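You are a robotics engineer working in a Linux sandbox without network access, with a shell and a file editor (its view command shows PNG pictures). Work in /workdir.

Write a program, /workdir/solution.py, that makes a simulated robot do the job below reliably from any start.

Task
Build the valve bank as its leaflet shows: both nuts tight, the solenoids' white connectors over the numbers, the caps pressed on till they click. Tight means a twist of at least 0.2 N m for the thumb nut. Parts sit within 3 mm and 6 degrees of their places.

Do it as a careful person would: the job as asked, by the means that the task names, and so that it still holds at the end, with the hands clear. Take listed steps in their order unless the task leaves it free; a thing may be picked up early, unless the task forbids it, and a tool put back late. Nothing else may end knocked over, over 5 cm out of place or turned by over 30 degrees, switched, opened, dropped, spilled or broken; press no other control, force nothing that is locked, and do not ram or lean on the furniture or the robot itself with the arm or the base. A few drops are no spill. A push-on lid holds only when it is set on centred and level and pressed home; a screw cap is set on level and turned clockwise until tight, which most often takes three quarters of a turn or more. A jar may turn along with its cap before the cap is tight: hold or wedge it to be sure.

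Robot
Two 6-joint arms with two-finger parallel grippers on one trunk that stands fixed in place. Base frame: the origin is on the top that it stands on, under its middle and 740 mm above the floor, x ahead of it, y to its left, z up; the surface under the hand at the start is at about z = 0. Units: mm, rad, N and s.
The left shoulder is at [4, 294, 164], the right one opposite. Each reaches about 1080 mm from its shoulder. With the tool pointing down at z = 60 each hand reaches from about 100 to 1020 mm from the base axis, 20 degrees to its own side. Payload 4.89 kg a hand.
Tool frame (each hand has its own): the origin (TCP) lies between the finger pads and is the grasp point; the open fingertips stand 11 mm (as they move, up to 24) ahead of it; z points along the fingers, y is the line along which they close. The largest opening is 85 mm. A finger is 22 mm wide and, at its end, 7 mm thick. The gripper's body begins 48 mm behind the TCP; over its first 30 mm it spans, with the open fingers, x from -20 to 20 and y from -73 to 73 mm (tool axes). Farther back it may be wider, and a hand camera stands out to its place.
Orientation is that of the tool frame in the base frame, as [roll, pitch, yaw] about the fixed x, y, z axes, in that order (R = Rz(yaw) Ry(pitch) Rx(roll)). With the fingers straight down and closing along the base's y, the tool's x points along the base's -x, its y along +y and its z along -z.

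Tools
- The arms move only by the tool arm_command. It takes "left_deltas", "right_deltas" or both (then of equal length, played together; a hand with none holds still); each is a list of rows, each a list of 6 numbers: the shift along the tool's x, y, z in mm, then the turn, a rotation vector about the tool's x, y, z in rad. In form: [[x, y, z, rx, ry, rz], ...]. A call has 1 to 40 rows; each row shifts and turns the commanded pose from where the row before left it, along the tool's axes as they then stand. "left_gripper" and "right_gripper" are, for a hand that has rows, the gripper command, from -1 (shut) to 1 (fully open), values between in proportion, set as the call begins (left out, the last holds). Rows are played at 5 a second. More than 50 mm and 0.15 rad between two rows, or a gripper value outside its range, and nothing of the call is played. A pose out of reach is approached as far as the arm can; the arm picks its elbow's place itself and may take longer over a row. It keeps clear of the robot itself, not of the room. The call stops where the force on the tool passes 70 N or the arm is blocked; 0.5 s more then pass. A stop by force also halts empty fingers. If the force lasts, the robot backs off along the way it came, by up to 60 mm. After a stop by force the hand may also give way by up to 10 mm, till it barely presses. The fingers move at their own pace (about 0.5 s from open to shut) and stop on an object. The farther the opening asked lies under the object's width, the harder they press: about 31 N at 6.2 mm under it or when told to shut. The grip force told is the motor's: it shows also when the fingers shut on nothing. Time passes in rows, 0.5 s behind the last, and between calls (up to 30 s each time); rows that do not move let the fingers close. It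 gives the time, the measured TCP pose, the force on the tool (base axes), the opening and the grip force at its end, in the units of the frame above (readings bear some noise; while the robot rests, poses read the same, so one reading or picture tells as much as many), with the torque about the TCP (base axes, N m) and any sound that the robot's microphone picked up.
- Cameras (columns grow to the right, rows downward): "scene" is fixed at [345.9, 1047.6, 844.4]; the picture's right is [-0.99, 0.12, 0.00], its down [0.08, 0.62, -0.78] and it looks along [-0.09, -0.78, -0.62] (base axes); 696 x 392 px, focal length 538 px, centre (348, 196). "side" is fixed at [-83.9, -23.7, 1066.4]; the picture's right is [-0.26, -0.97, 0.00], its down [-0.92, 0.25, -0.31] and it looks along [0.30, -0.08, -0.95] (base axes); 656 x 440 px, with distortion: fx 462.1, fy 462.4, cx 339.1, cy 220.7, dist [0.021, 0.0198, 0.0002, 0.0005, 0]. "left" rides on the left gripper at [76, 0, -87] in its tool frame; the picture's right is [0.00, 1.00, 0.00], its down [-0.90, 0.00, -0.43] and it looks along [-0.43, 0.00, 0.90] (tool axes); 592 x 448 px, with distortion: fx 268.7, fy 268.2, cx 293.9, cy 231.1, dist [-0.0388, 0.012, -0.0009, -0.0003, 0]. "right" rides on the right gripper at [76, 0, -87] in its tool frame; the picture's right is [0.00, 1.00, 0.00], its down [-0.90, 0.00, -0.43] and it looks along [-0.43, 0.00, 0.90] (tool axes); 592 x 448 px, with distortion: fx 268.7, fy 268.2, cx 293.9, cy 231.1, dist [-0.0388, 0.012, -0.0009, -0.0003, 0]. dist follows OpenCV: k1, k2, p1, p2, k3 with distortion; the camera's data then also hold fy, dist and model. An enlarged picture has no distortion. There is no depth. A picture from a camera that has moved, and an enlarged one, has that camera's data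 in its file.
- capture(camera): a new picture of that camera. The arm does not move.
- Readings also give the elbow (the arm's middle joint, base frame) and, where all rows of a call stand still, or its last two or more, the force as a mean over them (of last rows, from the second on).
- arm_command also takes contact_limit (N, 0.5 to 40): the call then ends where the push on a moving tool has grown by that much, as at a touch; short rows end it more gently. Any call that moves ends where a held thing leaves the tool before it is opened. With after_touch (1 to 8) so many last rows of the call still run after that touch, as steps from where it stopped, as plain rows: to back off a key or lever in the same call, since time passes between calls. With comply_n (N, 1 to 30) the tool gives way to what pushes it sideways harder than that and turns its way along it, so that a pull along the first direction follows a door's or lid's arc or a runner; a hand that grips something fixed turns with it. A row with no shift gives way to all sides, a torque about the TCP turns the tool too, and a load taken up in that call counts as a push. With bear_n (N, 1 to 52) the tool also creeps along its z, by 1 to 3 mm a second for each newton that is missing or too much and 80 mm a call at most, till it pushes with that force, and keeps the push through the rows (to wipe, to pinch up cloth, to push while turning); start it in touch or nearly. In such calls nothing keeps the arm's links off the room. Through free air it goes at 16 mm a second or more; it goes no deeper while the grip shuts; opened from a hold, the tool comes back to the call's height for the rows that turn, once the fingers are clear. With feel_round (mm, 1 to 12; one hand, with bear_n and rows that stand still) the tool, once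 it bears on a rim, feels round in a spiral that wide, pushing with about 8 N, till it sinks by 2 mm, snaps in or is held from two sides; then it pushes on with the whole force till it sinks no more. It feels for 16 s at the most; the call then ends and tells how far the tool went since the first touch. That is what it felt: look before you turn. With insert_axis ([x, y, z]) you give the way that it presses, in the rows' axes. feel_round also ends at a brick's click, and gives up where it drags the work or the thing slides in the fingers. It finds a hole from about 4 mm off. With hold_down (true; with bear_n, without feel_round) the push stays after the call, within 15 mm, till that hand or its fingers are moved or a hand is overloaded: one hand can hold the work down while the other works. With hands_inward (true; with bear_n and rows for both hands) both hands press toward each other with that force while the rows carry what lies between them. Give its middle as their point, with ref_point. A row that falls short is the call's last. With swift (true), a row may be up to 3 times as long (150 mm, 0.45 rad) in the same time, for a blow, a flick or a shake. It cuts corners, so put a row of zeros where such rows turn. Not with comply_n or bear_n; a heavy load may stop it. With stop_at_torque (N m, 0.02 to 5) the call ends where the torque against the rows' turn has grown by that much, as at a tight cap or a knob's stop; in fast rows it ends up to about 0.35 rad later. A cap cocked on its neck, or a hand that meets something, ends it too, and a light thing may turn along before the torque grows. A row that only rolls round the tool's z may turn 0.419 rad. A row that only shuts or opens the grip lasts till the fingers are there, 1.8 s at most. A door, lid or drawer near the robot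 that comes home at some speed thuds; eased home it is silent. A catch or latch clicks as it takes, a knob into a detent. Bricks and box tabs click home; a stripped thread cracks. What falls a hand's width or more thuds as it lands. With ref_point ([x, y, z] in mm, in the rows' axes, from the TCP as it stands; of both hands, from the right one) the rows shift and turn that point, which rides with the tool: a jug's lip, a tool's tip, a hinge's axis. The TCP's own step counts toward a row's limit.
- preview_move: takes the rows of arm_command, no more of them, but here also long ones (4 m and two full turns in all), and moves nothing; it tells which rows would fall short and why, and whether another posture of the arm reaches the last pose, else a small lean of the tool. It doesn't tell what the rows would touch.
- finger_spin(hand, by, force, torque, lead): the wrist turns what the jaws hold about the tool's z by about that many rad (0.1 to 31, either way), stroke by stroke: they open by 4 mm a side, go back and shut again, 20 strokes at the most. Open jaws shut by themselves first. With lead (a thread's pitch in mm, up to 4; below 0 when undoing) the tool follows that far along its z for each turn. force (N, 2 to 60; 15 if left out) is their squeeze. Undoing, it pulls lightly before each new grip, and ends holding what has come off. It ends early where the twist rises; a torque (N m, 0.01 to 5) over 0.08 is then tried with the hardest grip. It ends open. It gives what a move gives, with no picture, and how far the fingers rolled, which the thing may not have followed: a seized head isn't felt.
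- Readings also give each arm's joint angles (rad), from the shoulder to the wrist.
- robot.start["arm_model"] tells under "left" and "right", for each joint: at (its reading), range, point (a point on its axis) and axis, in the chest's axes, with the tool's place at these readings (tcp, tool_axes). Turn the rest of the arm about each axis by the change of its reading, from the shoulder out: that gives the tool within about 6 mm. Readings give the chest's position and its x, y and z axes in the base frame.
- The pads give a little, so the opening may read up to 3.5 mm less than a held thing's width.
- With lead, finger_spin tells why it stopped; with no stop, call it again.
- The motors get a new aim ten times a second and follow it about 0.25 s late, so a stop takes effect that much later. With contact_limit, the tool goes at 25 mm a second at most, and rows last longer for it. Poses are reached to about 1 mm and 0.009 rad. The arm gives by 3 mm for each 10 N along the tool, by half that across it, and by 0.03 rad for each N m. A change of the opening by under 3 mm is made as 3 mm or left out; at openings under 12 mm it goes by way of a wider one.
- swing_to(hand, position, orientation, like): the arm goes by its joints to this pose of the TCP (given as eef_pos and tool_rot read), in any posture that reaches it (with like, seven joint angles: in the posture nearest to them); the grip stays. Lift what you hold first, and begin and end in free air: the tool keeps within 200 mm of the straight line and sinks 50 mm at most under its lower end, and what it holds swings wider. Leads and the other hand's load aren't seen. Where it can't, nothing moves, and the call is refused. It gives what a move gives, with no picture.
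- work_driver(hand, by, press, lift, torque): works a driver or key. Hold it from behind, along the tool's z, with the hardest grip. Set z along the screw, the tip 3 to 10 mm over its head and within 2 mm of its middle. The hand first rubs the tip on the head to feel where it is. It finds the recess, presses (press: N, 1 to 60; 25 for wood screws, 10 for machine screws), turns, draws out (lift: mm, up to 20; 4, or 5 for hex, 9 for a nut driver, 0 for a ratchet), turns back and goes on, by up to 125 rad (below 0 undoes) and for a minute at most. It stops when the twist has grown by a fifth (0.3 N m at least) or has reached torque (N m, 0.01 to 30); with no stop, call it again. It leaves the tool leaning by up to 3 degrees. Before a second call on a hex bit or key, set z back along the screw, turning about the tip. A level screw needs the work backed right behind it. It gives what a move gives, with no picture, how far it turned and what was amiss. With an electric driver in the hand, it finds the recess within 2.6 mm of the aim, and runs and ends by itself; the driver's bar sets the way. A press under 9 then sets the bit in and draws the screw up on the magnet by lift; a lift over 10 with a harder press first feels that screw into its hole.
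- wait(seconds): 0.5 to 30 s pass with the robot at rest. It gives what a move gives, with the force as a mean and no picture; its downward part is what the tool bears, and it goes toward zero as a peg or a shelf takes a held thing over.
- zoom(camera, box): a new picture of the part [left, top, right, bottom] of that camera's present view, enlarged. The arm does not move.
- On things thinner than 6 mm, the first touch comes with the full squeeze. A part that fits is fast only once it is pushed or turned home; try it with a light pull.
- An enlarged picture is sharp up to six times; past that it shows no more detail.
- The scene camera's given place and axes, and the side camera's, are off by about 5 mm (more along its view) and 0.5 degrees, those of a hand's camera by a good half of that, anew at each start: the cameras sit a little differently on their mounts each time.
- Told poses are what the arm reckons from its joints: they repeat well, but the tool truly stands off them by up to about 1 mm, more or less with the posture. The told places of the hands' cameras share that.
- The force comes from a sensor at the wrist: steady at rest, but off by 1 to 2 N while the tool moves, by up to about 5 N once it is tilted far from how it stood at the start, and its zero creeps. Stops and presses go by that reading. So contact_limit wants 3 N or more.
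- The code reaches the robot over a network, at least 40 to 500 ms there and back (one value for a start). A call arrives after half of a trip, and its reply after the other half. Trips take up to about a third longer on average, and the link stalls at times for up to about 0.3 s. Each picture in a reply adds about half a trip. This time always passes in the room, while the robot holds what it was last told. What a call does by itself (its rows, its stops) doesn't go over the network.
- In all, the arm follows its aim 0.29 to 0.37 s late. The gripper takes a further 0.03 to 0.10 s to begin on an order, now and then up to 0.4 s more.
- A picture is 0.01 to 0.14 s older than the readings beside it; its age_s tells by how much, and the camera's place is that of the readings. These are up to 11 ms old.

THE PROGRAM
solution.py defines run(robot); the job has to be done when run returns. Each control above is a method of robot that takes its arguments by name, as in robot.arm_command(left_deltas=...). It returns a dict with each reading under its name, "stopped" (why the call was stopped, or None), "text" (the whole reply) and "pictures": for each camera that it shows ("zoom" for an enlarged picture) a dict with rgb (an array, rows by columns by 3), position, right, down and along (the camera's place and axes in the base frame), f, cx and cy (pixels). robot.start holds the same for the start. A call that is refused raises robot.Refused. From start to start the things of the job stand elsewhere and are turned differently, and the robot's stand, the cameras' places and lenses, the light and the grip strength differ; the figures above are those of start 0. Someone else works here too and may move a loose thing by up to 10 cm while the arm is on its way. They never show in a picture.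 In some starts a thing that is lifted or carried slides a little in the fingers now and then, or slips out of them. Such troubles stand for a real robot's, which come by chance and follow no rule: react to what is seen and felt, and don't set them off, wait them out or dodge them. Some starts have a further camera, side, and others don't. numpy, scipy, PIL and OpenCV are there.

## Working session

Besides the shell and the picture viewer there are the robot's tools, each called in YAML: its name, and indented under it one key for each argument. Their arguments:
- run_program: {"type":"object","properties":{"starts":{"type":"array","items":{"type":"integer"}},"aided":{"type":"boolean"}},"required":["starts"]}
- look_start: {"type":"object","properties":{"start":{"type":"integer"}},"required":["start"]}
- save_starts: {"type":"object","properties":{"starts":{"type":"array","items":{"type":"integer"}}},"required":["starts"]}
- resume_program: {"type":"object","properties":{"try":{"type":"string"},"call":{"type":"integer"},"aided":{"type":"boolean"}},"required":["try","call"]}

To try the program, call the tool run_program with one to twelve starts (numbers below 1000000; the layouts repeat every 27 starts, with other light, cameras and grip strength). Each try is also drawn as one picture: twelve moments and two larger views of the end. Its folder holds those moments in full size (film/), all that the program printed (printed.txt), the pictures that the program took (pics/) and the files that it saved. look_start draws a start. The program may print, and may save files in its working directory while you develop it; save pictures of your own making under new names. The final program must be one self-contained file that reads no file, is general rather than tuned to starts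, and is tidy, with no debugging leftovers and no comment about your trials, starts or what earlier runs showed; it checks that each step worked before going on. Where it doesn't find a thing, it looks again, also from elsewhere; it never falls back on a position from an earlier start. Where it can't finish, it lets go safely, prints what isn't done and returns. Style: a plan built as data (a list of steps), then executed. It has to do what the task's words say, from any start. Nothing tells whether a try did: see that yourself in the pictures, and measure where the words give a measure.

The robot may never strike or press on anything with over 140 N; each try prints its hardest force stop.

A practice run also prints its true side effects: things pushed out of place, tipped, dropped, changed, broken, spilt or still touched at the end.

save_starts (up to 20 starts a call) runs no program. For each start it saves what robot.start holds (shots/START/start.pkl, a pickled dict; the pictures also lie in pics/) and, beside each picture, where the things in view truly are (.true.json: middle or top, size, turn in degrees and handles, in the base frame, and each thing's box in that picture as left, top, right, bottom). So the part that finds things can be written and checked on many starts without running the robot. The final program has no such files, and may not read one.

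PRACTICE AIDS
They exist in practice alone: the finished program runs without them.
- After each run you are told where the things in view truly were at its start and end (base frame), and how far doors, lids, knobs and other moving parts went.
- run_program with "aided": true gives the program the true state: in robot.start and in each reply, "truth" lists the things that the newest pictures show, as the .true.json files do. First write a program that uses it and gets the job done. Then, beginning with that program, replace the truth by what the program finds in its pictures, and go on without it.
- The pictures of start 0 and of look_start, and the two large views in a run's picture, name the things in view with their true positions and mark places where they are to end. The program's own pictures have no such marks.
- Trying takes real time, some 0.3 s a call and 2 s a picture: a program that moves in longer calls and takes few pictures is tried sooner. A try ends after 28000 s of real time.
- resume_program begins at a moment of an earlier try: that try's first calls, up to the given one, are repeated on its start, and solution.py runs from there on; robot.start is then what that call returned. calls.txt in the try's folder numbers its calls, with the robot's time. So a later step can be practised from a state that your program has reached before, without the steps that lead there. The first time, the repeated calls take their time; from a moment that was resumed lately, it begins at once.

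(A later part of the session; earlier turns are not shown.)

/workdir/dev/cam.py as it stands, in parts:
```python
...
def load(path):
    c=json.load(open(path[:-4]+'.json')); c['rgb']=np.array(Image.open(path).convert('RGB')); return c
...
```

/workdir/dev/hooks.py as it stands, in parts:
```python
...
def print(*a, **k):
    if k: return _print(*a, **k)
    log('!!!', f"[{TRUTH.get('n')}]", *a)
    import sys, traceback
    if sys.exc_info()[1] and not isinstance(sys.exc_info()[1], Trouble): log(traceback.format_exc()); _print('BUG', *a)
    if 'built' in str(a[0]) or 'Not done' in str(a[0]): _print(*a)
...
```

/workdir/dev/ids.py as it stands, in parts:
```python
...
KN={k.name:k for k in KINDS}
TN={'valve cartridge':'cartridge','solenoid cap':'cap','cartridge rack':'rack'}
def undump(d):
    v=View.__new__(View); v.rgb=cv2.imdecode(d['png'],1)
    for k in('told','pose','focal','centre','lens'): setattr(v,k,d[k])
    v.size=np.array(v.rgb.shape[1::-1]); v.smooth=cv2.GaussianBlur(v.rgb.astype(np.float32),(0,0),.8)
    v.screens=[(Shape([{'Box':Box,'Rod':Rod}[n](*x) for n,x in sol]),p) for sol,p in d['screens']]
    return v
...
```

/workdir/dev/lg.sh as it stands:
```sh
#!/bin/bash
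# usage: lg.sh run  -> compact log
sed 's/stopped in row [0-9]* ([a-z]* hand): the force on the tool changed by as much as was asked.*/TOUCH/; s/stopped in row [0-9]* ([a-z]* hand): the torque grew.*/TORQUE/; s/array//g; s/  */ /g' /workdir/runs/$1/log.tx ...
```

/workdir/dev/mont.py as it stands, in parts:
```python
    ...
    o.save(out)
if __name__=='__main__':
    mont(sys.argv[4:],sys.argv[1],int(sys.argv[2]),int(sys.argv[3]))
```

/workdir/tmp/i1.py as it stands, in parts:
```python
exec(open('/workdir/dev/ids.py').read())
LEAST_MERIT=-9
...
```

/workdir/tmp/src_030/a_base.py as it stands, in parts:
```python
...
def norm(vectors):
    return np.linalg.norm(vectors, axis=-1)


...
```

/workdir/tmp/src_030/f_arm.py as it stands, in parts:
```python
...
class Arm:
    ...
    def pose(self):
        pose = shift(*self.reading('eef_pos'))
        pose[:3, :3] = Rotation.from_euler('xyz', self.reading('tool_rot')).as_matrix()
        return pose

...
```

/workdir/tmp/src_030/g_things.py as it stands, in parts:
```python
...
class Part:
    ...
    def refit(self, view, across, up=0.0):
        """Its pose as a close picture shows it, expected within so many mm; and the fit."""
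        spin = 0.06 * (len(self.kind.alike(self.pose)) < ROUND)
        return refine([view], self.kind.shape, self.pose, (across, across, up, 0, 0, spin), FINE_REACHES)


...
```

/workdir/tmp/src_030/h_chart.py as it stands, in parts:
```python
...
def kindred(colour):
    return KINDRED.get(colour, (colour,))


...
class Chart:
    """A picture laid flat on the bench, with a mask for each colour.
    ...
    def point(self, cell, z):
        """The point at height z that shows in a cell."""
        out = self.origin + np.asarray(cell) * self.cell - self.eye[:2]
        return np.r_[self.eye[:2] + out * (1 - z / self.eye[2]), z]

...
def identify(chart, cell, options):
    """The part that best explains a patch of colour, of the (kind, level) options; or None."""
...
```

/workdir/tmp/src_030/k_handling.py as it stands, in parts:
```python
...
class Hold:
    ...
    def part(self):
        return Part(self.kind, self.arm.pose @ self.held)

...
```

View /workdir/tmp/a.png

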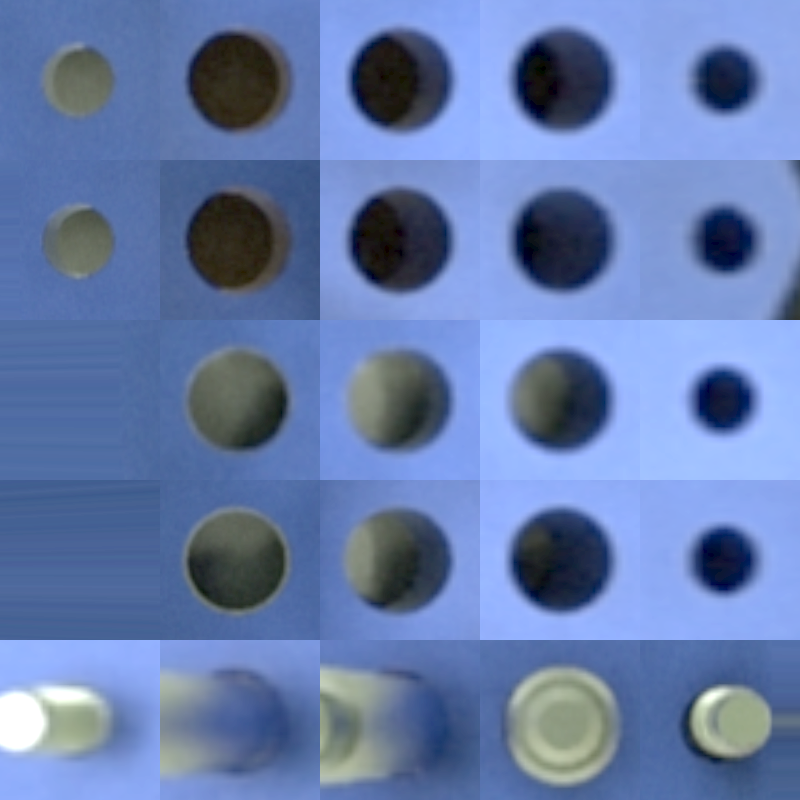

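```bash
cd /workdir; dev/lg.sh 030_start13 170 | grep -B6 -A8 'fingers missed' ; echo; dev/lg.sh 030_start10 170 | grep -B16 -A8 'fingers missed' | grep -v TOUCH; echo; dev/lg.sh 030_start14 170 | grep -B9 -A4 'has slid'
```

```text
 975 [423] stopped in row 11 (left hand): TOUCH 
 982 [425] left -0.2 tcp [248.2 -54.8 89.5] F [-0.8, 2.3, 5.9] Tz 0.0 w 45.9 g 43.8 q5 -0.64
 990 [428] confirm069 [ 0.08 1.31 -1.17] yaw 0.6 s 0.94 154 true [ 0.3 -0.3 0.3] -90.0 0
 990 [428] === DONE green solenoid onto station 3 t 672.8
 999 id 70 brass [ 164. -227.] -> ('cap', ([ 163.5, -227.6, 7.5]), 0, 0, 1.23)
 1004 [435] near071 left cap w 19 lean 0.00 [ 163.7 -227.4 -0. ] fit [0.2 0.2] s 0.98 dz -0.0 true [-0.7 -1.6 0.5] -174.0 0
 1012 !!! [440] cap onto station 1: the fingers missed the cap
 1022 id 72 brass [ 173. -300.] -> ('cap', ([ 172.2, -301.5, 7.5]), 0, 0, 1.24)
 1030 id 73 brass [ 174. -300.] -> ('cap', ([ 172.9, -300.5, 7.5]), 0, 0, 1.2)
 1036 [453] near074 left cap w 19 lean 0.00 [ 173.1 -300.6 -0. ] fit [ 0.2 -0.1] s 0.95 dz -0.0 true [-1.1 0.6 0.5] 179.0 0
 1045 [457] gripped075 w 18.9 g 43.6 fit [ 0.4 -0. ] s 0.88 off [-0.3 0. 1.5] slide [-0.8 1.1] -0.8 s 0.91 true [-1.6 -0. 0.5] 179.0 0
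 1059 [462] gauge076 w 18.9 still 1.00 of 22 med 0.04 slide [-0.5 0.7] -0.8 s 1.00 true [-0.3 -0.7 0.2] -91.0 0
 1061 [463] manifold077 [253.54 -3.13 0. ] [-0.34 0.56 -0. ] s 0.83 167
 1069 [468] left 17.4 tcp [253.4 49.4 137.8] F [-1.0, -1.0, 0.0] Tz 0.0 w 18.9 g 43.2 q5 -0.81
 1072 [469] stopped in row 5 (left hand): TOUCH 

 709 [303] wrench None tcp [254.6 96.7 90.9] F [-0.4, -0.1, 0.2] Tz 0.21 w 25.2 g 40.8 q5 -1.86
 715 [304] wrench None tcp [254.4 96.7 90.8] F [0.3, -0.1, 0.8] Tz 0.46 w 24.8 g 40.8 q5 -1.50
 722 [307] confirm053 [-0.19 -1.29 1.18] yaw 0.0 s 0.94 156 true [-0.9 0. 0.3] -49.0 0
 722 [307] === DONE thumb nut 1 tight t 544.1
 744 id 54 brass [ 288. -342.] -> ('thumb nut', ([ 288.3, -341.7, 9. ]), 0, 0, 1.49)
 752 [319] near055 left thumb nut w 25 lean 0.00 [ 288.2 -341.7 -0. ] fit [-0.1 -0.1] s 0.85 dz -0.0 true [-0.2 -0.3 0. ] -77.0 0
 762 [323] gripped056 w 24.8 g 40.2 fit [-0. -0.6] s 0.91 off [-0.8 -0.1 1.5] slide [-0.3 0.4] 0.0 s 0.91 true [ 0.1 0.3 -0. ] -77.0 0
 765 [324] stopped in row 5 (left hand): the held thing left the tool 
 765 !!! [324] thumb nut onto stud 2: the left arm was stopped: stopped in row 5 (left hand): the held thing left the tool; the commanded pose is now the measured one
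 778 id 57 brass [ 259. -352.] -> ('thumb nut', ([ 259.6, -351.1, 11.2]), 49, -147, 1.46)
 790 id 58 brass [ 259. -349.] -> ('thumb nut', ([ 259.3, -348.6, 11.2]), 49, -146, 1.48)
 797 [337] near059 left thumb nut w 25 lean 0.15 relay [ 265. -345.2 5.3] fit [ 0.1 -0.4] s 0.81 dz 0.0 true [-0.4 -0. 0.8] 2.0 48
 807 [342] gripped060 w 25.2 g 40.8 fit [-0.2 -0.2] s 0.81 off [-0. -0. 0.4] slide [ 1.2 -1.5] 0.7 s 0.88 true [-0.3 0.3 0.8] 3.0 49
 857 id 61 brass [ 321. -279.] -> ('thumb nut', ([ 320., -279., 9.]), 0, 0, 1.49)
 864 [359] near062 left thumb nut w 25 lean 0.00 [ 320.4 -278.9 -0. ] fit [0.4 0.1] s 0.92 dz -0.0 true [-0.4 -0.1 0. ] 159.0 0
 871 !!! [362] thumb nut onto stud 2: the fingers missed the thumb nut
 889 id 63 brass [ 304. -216.] -> ('thumb nut', ([ 304.1, -215. , 9. ]), 0, 0, 1.43)
 901 id 64 brass [ 302. -215.] -> ('thumb nut', ([ 302.7, -214.4, 9. ]), 0, 0, 1.47)
 908 [375] near065 left thumb nut w 25 lean 0.00 [ 302.9 -214.7 0. ] fit [ 0.3 -0.3] s 0.95 dz 0.0 true [ 0.1 -0.3 -0. ] 158.0 0
 921 [381] gripped066 w 25.2 g 41.1 fit [-0.5 0.1] s 0.90 off [-1. -0.1 0.8] slide [-0.1 0.1] 0.1 s 0.90 true [ 0.6 -0.2 -0. ] 158.0 1
 949 [386] gauge067 w 25.2 still 0.95 of 75 med 0.02 slide [-0.1 0.1] -0.1 s 0.91 true [-0.8 0. 0.4] 68.0 1
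 951 [387] manifold068 [254.46 -2.69 -0. ] [-0.46 0.34 -0. ] s 0.66 153
 962 [392] left 10.5 tcp [ 254.5 -104.1 107. ] F [-0.7, -0.2, -0.4] Tz 0.02 w 25.2 g 41.1 q5 2.54

 276 [136] left 32.6 tcp [204.8 -55.6 109.5] F [-0.2, 0.1, -0.7] Tz 0.01 w 12.1 g 30.6 q5 -0.72
 278 [137] stopped in row 8 (right hand): TOUCH 
 282 [139] left -0.4 tcp [204.4 -55. 76.8] F [-1.2, -0.5, 4.3] Tz 0.03 w 12.1 g 30.6 q5 -0.72
 286 [142] confirm030 [ 0.02 0.67 -1.17] yaw 0.0 s 0.85 181 true [-0.7 0.1 1.2] -21.0 0
 286 [142] === DONE cartridge into bore 3 t 196.7
 292 id 31 blue [169. 266.] -> ('clamp bar', ([170.2, 260.3, 18. ]), 0, 100, 1.38)
 297 [149] near032 right clamp bar w 36 lean 0.00 [170.2 259.7 14. ] fit [-0. -0.6] s 0.92 dz 0.0 true [-1.2 0.3 -0. ] -80.0 0
 304 [153] gripped033 w 35.9 g 31.0 fit [0.4 0. ] s 0.87 off [-0.2 -0.4 0.2] slide [ 0.4 -0.5] -0.3 s 0.92 true [-0.6 0.3 -0. ] -80.0 0
 314 [158] gauge034 w 35.9 still 0.16 of 64 med 0.86 slide [-0.9 -1.8] 3.1 s 0.18 true [-0.7 0.4 -0.8] -91.0 17
 314 !!! [158] clamp bar over the stems: the clamp bar has slid in the fingers
 334 [165] stopped in row 6 (right hand): TOUCH 
 345 !!! [167] clamp bar over the stems: neither hand can get at a clamp bar
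 353 !!! [167] clamp bar over the stems: neither hand can get at a clamp bar
 363 !!! [167] clamp bar over the stems: neither hand can get at a clamp bar
```

```bash
cd /workdir; dev/lg.sh 030_start11 150 | sed -n '/DONE cartridge into bore 2/,/DONE cartridge into bore 3/p' | grep -v TOUCH; echo; dev/lg.sh 030_start15 150 | sed -n '/left the tool/,/DONE clamp/p' | grep -v TOUCH
```

```text
 265 [127] === DONE cartridge into bore 2 t 176.9
 282 id 29 brass [403. 107.] -> ('cartridge', ([414.1, 107.3, 16.3]), 80, 2, 0.91)
 286 [134] near030 right cartridge w 28 lean 0.17 relay [377.1 106.5 9.9] fit [0.3 0. ] s 0.43 dz -0.0 true [-2.4 0.7 6.7] 11.0 68
 286 !!! [134] cartridge into bore 3: the cartridge is no longer where it was seen
 294 id 31 brass [391. 107.] -> ('cartridge', ([415.6, 107.5, 16.3]), 80, 1, 1.14)
 310 id 32 brass [406. 107.] -> ('cartridge', ([414.4, 107.4, 16.3]), 80, 1, 0.96)
 315 [146] near033 right cartridge w 12 lean 0.52 relay [378.8 106.5 9.9] fit [ 1.7 -0.2] s 0.47 dz 0.0 true [-4.1 0.9 6.7] 11.0 68
 315 !!! [146] cartridge into bore 3: the cartridge is no longer where it was seen
 323 id 34 brass [391. 107.] -> ('cartridge', ([415.2, 107.8, 16.3]), 80, 1, 1.12)
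 343 id 35 brass [398. 107.] -> ('cartridge', ([413.1, 107.6, 16.3]), 80, 2, 1.11)
 347 [158] near036 right cartridge w 12 lean 0.52 relay [377.3 106.9 15.2] fit [ 1.5 -0.1] s 0.47 dz 5.3 true [-2.6 0.4 1.4] 11.0 68
 347 !!! [158] cartridge into bore 3: the cartridge is no longer where it was seen
 357 id 37 brass [391. 106.] -> ('cartridge', ([415.2, 106.8, 16.3]), 80, 1, 1.14)
 390 id 38 brass [403. 108.] -> ('cartridge', ([413.3, 108.3, 16.3]), 80, 2, 1.06)
 397 [173] near039 left cartridge w 28 lean 0.17 relay [375.5 107.8 12.8] fit [-0.5 0.2] s 0.54 dz 2.9 true [-0.8 -0.5 3.8] 11.0 68
 397 !!! [173] cartridge into bore 3: the cartridge is no longer where it was seen
 407 id 40 brass [392. 106.] -> ('cartridge', ([412.4, 106.6, 16.3]), 80, 0, 1.06)
 433 id 41 brass [397. 108.] -> ('cartridge', ([411.3, 108.4, 16.3]), 80, 1, 1.03)
 440 [185] near042 left cartridge w 12 lean 0.52 relay [375.7 107.2 15.2] fit [ 1.7 -0.4] s 0.45 dz 5.3 true [-0.9 -0.1 1.4] 11.0 68
 440 !!! [185] cartridge into bore 3: the cartridge is no longer where it was seen
 454 id 43 brass [392. 107.] -> ('cartridge', ([412.5, 107.2, 16.3]), 80, 1, 1.09)
 476 id 44 brass [407. 108.] -> ('cartridge', ([416.1, 108. , 16.3]), 80, 1, 0.93)
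 484 [197] near045 left cartridge w 12 lean 0.52 relay [380.7 108.2 9.9] fit [1.9 0.4] s 0.47 dz 0.0 true [-6. -0.5 6.7] 11.0 68
 484 !!! [197] cartridge into bore 3: the cartridge is no longer where it was seen
 495 id 46 brass [395. 106.] -> ('cartridge', ([412.3, 106.3, 16.3]), 80, 1, 1.04)
 530 id 47 brass [403. 107.] -> ('cartridge', ([412.2, 108. , 16.3]), 80, 2, 1.01)
 538 [209] near048 left cartridge w 12 lean 0.87 relay [374.6 106.7 5.6] fit [-0.3 0.2] s 0.56 dz -4.3 true [ 0.2 -0.2 10.9] 11.0 68
 546 !!! [214] cartridge into bore 3: the fingers came down on something at the cartridge
 560 id 49 brass [396. 104.] -> ('cartridge', ([417.1, 103.8, 16.3]), 80, -2, 1.41)
 591 id 50 brass [407. 105.] -> ('cartridge', ([417.7, 104.9, 16.3]), 80, -2, 1.31)
 596 [226] near051 left cartridge w 28 lean 0.17 relay [381.2 105.8 9.9] fit [ 0.8 -0.2] s 0.73 dz 0.0 true [-1.5 0.2 -0.3] 53.0 82
 601 [230] gripped052 w 27.2 g 26.1 fit [0.9 0.4] s 0.64 off [-0.7 0.4 -0.5] slide [ 1. -0.8] 1.8 s 0.79 true [-2.3 -0.3 -0.3] 54.0 82
 625 id 53 brass [145. -57.] -> ('cartridge', ([144.7, -75. , 11.6]), 101, 90, 1.49)
 630 [245] near054 left cartridge w 12 lean 0.72 relay [145.1 -38.1 18.9] fit [ 0.4 -0.2] s 0.75 dz -0.0 true [-0.1 1.2 -0.6] 44.0 101
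 636 [250] gripped055 w 11.6 g 25.5 fit [0.5 0. ] s 0.60 off [0.1 0.7 0.1] slide [-1. 2.1] 0.0 s 0.83 true [-0.2 2.2 -0.6] 46.0 101
 680 id 56 brass [370. -58.] -> ('cartridge', ([370.2, -57.3, 37.9]), 0, 0, 1.62)
 685 [266] near057 left cartridge w 12 lean 0.00 [370.3 -57.6 0. ] fit [ 0.1 -0.4] s 0.80 dz 0.0 true [-0.3 1.6 1.1] -79.0 0
 693 [271] gripped058 w 12.0 g 25.4 fit [ 0.7 -0.8] s 0.60 off [-1.1 0.5 0.7] slide [ 0.6 -0.3] 0.5 s 0.83 true [-1. 2.4 1.2] -80.0 0
 703 [276] gauge059 w 12.0 still 0.88 of 77 med 0.03 slide [ 0.6 -0.4] 0.5 s 0.86 true [-0. 3.1 1. ] -94.0 1
 705 [277] manifold060 [254.23 -4.31 0. ] [ 0.21 -0. -0. ] s 0.74 137
 710 [282] left 33.0 tcp [253.1 -55.4 110. ] F [0.0, 0.5, -0.8] Tz 0.0 w 12.0 g 25.9 q5 -0.65
 714 [284] left 5.7 tcp [253.6 -55.8 82.7] F [0.7, -0.2, -0.9] Tz 0.01 w 12.0 g 26.0 q5 -0.66
 723 [285] stopped in row 5 (left hand): it sank and bears again, or is held from two sides 
 723 [285] left -0.3 tcp [254.4 -58.1 76.7] F [1.2, -3.1, 0.0] Tz -0.01 w 12.0 g 25.4 q5 -0.64
 727 [288] confirm061 [0.4 0.22 1.53] yaw 0.0 s 0.78 203 true [-0.1 1.3 1.1] -95.0 0
 727 [288] === DONE cartridge into bore 3 t 519.3

 266 [152] stopped in row 5 (right hand): the held thing left the tool 
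 266 !!! [152] clamp bar over the stems: the right arm was stopped: stopped in row 5 (right hand): the held thing left the tool; the commanded pose is
 274 id 34 blue [191. 319.] -> ('clamp bar', ([192.4, 314.7, 18. ]), 0, 79, 1.27)
 282 id 35 blue [192. 322.] -> ('clamp bar', ([190.5, 315.7, 18. ]), 0, 78, 1.01)
 287 [164] near036 right clamp bar w 36 lean 0.00 [190.4 315.4 14. ] fit [-0.1 -0.3] s 0.55 dz 0.0 true [ 0.6 -0.4 -6. ] -102.0 4
 287 !!! [164] clamp bar over the stems: the clamp bar is no longer where it was seen
 296 id 37 blue [190. 318.] -> ('clamp bar', ([191.8, 313.7, 18. ]), 0, 79, 1.33)
 303 id 38 blue [192. 322.] -> ('clamp bar', ([190.3, 314.7, 18. ]), 0, 77, 1.02)
 307 [176] near039 right clamp bar w 36 lean 0.00 [190.6 314.8 14. ] fit [0.2 0.2] s 0.47 dz 0.0 true [ 0.4 0.2 -6. ] -102.0 4
 307 !!! [176] clamp bar over the stems: the clamp bar is no longer where it was seen
 314 id 40 blue [190. 319.] -> ('clamp bar', ([192.4, 314.1, 18. ]), 0, 80, 1.13)
 323 id 41 blue [192. 318.] -> ('clamp bar', ([190.5, 314.8, 18. ]), 0, 77, 0.91)
 324 [186] replan [190.46 314.75 18. ] [192.4 314.15 18. ] tcp [192.6 314.2 148.4] F [0.0, 0.3, 0.0] Tz 0.01 w 46.2 g 0.0 q5 2.97
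 331 id 42 blue [192. 323.] -> ('clamp bar', ([189.8, 313.2, 18. ]), 0, 77, 1.06)
 334 [193] near043 right clamp bar w 36 lean 0.00 [190.4 313.1 10.2] fit [ 0.6 -0.2] s 0.47 dz -3.8 true [ 0.6 1.9 -2.2] -102.0 4
 334 !!! [193] clamp bar over the stems: the clamp bar is no longer where it was seen
 341 id 44 blue [191. 319.] -> ('clamp bar', ([192.5, 314.4, 18. ]), 0, 79, 1.32)
 348 id 45 blue [192. 321.] -> ('clamp bar', ([190.3, 313.8, 18. ]), 0, 77, 1.04)
 352 [205] near046 right clamp bar w 36 lean 0.00 [189.8 312.4 14. ] fit [-0.5 -1.4] s 0.60 dz -0.0 true [ 1.2 2.6 -6. ] -102.0 4
 355 [209] stopped in row 1 (right hand): the held thing left the tool 
 355 !!! [209] clamp bar over the stems: the fingers missed the clamp bar
 363 id 47 blue [227. 310.] -> ('clamp bar', ([227.7, 306.6, 18. ]), 0, 64, 1.3)
 369 id 48 blue [229. 312.] -> ('clamp bar', ([225.3, 305.5, 18. ]), 0, 63, 1.09)
 373 [222] near049 right clamp bar w 36 lean 0.00 [225.5 306. 11.3] fit [0.2 0.5] s 0.54 dz -2.7 true [ 0.5 1. -3.3] -117.0 4
 373 !!! [222] clamp bar over the stems: the clamp bar is no longer where it was seen
 381 id 50 blue [227. 310.] -> ('clamp bar', ([228. , 306.3, 18. ]), 0, 64, 1.29)
 388 id 51 blue [229. 312.] -> ('clamp bar', ([225.4, 305.6, 18. ]), 0, 63, 1.07)
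 391 [234] near052 right clamp bar w 36 lean 0.00 [225.5 306.1 11.1] fit [0.1 0.5] s 0.63 dz -2.9 true [ 0.5 0.9 -3.1] -117.0 4
 398 [239] gripped053 w 35.9 g 43.6 fit [-0.1 0.2] s 0.50 off [ 0.2 0. -0.2] slide [0.4 0.5] -3.0 s 0.62 true [ 0.4 0.8 -3.1] -117.0 4
 410 [244] gauge054 w 35.9 still 1.00 of 28 med 0.10 slide [-0.6 2.9] -4.6 s 0.71 true [ 0.6 1.4 -3.3] -90.0 4
 411 [245] manifold055 [254.07 -3.51 -0. ] [0.02 0. 0. ] s 0.92 100
 418 [250] left 60.2 tcp [254.6 23.2 134.3] F [0.2, 0.3, -1.8] Tz 0.01 w 35.9 g 43.3 q5 -0.70
 430 [253] left 2.1 tcp [254.2 22.9 76.5] F [-0.9, -1.1, 5.4] Tz 0.0 w 35.9 g 43.3 q5 -0.70
 436 [256] confirm056 [0.26 0.07 0.81] yaw -0.0 s 0.94 227 true [-0.1 0.5 0.3] -90.0 0
 436 [256] === DONE clamp bar over the stems t 310.2
```

```bash
cd /workdir; cat tmp/i1.py; cat > tmp/p1.py <<'EOF'
exec(open('/workdir/dev/ids.py').read())
import time
def case2(f):
    d=pickle.load(open(f,'rb')); v=undump(d['view']); c=Chart(v,d['top'],d['white'])
    opts=[(KN[n],l) for n,l in d['options']]; cs=kindred(opts[0][0].colour); p=c.point(d['cell'],12)
    T=[(TN.get(t['name'],t['name']),np.array(t['centre']),t['yaw'],t['tilt']) for t in d['truth'] or []]
    T=[t for t in T if t[0] in KN and KN[t[0]].colour in cs]
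    t=min(T,key=lambda t:norm(t[1][:2]-p[:2])) if T else None
    if t and norm(t[1][:2]-p[:2])>(45 if cs[0] not in('blue','tan') else 120): t=None
    return c,d['cell'],opts,t
if __name__=='__main__' and len(sys.argv)>2:
    K=int(sys.argv[1]); fs=sorted(sum((glob.glob('runs/'+g) for g in sys.argv[2:]),[]))
    for f in (fs if K<0 else fs[K::2]):
        c,cell,opts,t=case2(f); t0=time.time(); part=identify(c,cell,opts); dt=time.time()-t0
        if part is None: print(f[5:],'None',t and t[0],'%.1fs'%dt); continue
        _,fit=part.refit(c.view,1)
        ti=np.degrees(np.arccos(part.pose[2,2].clip(-1,1)))
        print(f[5:],part.kind.name.replace(' ','_'),'merit %.2f sup %.2f tilt %.0f'%(part.merit,fit.support,ti),'| true',*( [t[0].replace(' ','_'),t[3],*(t[1]-part.middle).round(1)] if t else ['None']),'%.1fs'%dt,flush=True)
EOF
export OMP_NUM_THREADS=1; (python3 tmp/p1.py 0 '030_start*/id*.pkl' > tmp/o0.txt & python3 tmp/p1.py 1 '030_start*/id*.pkl' > tmp/o1.txt; wait); cat tmp/o0.txt tmp/o1.txt | sort > tmp/o_base.txt; python3 - <<'EOF'
import numpy as np,collections
D=collections.defaultdict(list)
for l in open('/workdir/tmp/o_base.txt'):
    w=l.split()
    if w[1]=='None': 
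        if w[2]!='None': print(l.strip())
        continue
    if w[10]=='None': print(l.strip()); continue
    ok=w[1]==w[10] and min(abs(float(w[7])-float(w[11])),abs(180-float(w[7])-float(w[11])))<3 and abs(float(w[14]))<2.5
    if not ok: print(l.strip())
    else: D[w[1]].append([float(w[3]),float(w[5]),float(w[-1][:-1])])
for k,v in D.items(): v=np.array(v); print(k,len(v),np.percentile(v[:,0],[0,10,50]).round(2),np.percentile(v[:,1],[0,10,50]).round(2),v[:,2].mean().round(1))
EOF
```

```text
exec(open('/workdir/dev/ids.py').read())
LEAST_MERIT=-9
F=sorted(glob.glob(sys.argv[2])); k=int(sys.argv[1]); R=[]; t0=time.time()
for f in F[k::2]:
    c,cell,opts,t=case(f); p=identify(c,cell,opts); j=judge(p,t)
    if not j[0] and opts[0][0].colour!='tan': print(f[5:],round(c.eye[2]),t and (t[0],t[3]),'->',p and (p.kind.name,p.middle.round(),round(float(p.merit),2)),np.round(j[1:]))
    elif p: R.append((p.kind.name,p.merit,j[1],c.eye[2]))
for n in KN:
    x=np.array([r[1:] for r in R if r[0]==n])
    if len(x): print(n,len(x),'merit',np.percentile(x[:,0],[0,10,50]),'err near',x[x[:,2]<300,1].max(initial=0).round(1),'far',x[:,1].max().round(1))
print(len(R),time.time()-t0)
030_start10/id001.pkl rack merit 1.25 sup 0.98 tilt 0 | true None 0.2s
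030_start11/id001.pkl rack merit 1.25 sup 0.90 tilt 0 | true None 0.2s
030_start11/id022.pkl cartridge merit 1.15 sup 0.50 tilt 80 | true cartridge 68 -2.9 1.1 6.7 1.0s
030_start11/id029.pkl cartridge merit 0.91 sup 0.50 tilt 80 | true cartridge 68 -2.1 0.7 6.7 1.4s
030_start11/id031.pkl cartridge merit 1.14 sup 0.53 tilt 80 | true cartridge 68 -3.6 0.5 6.7 1.0s
030_start11/id032.pkl cartridge merit 0.96 sup 0.54 tilt 80 | true cartridge 68 -2.4 0.6 6.7 1.8s
030_start11/id034.pkl cartridge merit 1.12 sup 0.51 tilt 80 | true cartridge 68 -3.2 0.2 6.7 1.0s
030_start11/id035.pkl cartridge merit 1.11 sup 0.48 tilt 80 | true cartridge 68 -1.1 0.4 6.7 1.1s
030_start11/id037.pkl cartridge merit 1.14 sup 0.51 tilt 80 | true cartridge 68 -3.2 1.2 6.7 1.1s
030_start11/id038.pkl cartridge merit 1.06 sup 0.55 tilt 80 | true cartridge 68 -1.3 -0.3 6.7 1.2s
030_start11/id040.pkl cartridge merit 1.06 sup 0.45 tilt 80 | true cartridge 68 -0.4 1.4 6.7 1.1s
030_start11/id041.pkl cartridge merit 1.03 sup 0.45 tilt 80 | true cartridge 68 0.7 -0.4 6.7 1.2s
030_start11/id043.pkl cartridge merit 1.09 sup 0.44 tilt 80 | true cartridge 68 -0.5 0.8 6.7 1.1s
030_start11/id044.pkl cartridge merit 0.93 sup 0.54 tilt 80 | true cartridge 68 -4.1 -0.0 6.7 1.8s
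030_start11/id046.pkl cartridge merit 1.04 sup 0.48 tilt 80 | true cartridge 68 -0.3 1.7 6.7 1.0s
030_start11/id047.pkl cartridge merit 1.01 sup 0.53 tilt 80 | true cartridge 68 -0.2 -0.0 6.7 1.4s
030_start12/id001.pkl rack merit 1.22 sup 0.68 tilt 0 | true None 0.2s
030_start13/id001.pkl rack merit 1.16 sup 0.98 tilt 0 | true None 0.2s
030_start14/id001.pkl rack merit 1.22 sup 0.98 tilt 0 | true None 0.2s
030_start15/id001.pkl rack merit 1.26 sup 0.93 tilt 0 | true None 0.2s
030_start15/id034.pkl clamp_bar merit 1.27 sup 0.76 tilt 0 | true clamp_bar 4 -1.4 0.3 -6.0 0.3s
030_start15/id035.pkl clamp_bar merit 1.01 sup 0.54 tilt 0 | true clamp_bar 4 0.5 -0.7 -6.0 0.4s
030_start15/id037.pkl clamp_bar merit 1.33 sup 0.77 tilt 0 | true clamp_bar 4 -0.8 1.3 -6.0 0.3s
030_start15/id038.pkl clamp_bar merit 1.02 sup 0.53 tilt 0 | true clamp_bar 4 0.7 0.3 -6.0 0.4s
030_start15/id040.pkl clamp_bar merit 1.13 sup 0.77 tilt 0 | true clamp_bar 4 -1.4 0.9 -6.0 0.3s
030_start15/id041.pkl clamp_bar merit 0.91 sup 0.55 tilt 0 | true clamp_bar 4 0.5 0.2 -6.0 0.4s
030_start15/id042.pkl clamp_bar merit 1.06 sup 0.53 tilt 0 | true clamp_bar 4 1.2 1.8 -6.0 0.4s
030_start15/id044.pkl clamp_bar merit 1.32 sup 0.77 tilt 0 | true clamp_bar 4 -1.5 0.6 -6.0 0.3s
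030_start15/id045.pkl clamp_bar merit 1.04 sup 0.59 tilt 0 | true clamp_bar 4 0.7 1.2 -6.0 0.3s
030_start15/id047.pkl clamp_bar merit 1.30 sup 0.73 tilt 0 | true clamp_bar 4 -1.7 0.4 -6.0 0.3s
030_start15/id048.pkl clamp_bar merit 1.09 sup 0.58 tilt 0 | true clamp_bar 4 0.7 1.5 -6.0 0.4s
030_start15/id050.pkl clamp_bar merit 1.29 sup 0.71 tilt 0 | true clamp_bar 4 -2.0 0.7 -6.0 0.3s
030_start15/id051.pkl clamp_bar merit 1.07 sup 0.63 tilt 0 | true clamp_bar 4 0.6 1.4 -6.0 0.3s
030_start16/id001.pkl rack merit 1.25 sup 0.94 tilt 0 | true None 0.2s
030_start17/id001.pkl rack merit 1.18 sup 0.92 tilt 0 | true None 0.2s
030_start17/id058.pkl None black solenoid 1.5s
030_start3/id001.pkl rack merit 1.20 sup 0.99 tilt 0 | true None 0.3s
030_start6/id001.pkl rack merit 1.26 sup 1.00 tilt 0 | true None 0.2s
clamp_bar 28 [1.31 1.34 1.38] [0.78 0.8  0.94] 0.3
cartridge 65 [1.31 1.5  1.64] [0.65 0.7  0.78] 0.8
thumb_nut 50 [1.39 1.42 1.48] [0.46 0.69 0.75] 0.9
cap 73 [1.13 1.17 1.23] [0.43 0.69 0.88] 0.7
red_solenoid 22 [1.2  1.28 1.34] [0.56 0.72 0.78] 1.1
black_solenoid 23 [1.15 1.29 1.37] [0.61 0.66 0.76] 1.1
green_solenoid 31 [0.95 0.98 1.18] [0.53 0.59 0.74] 1.2
```

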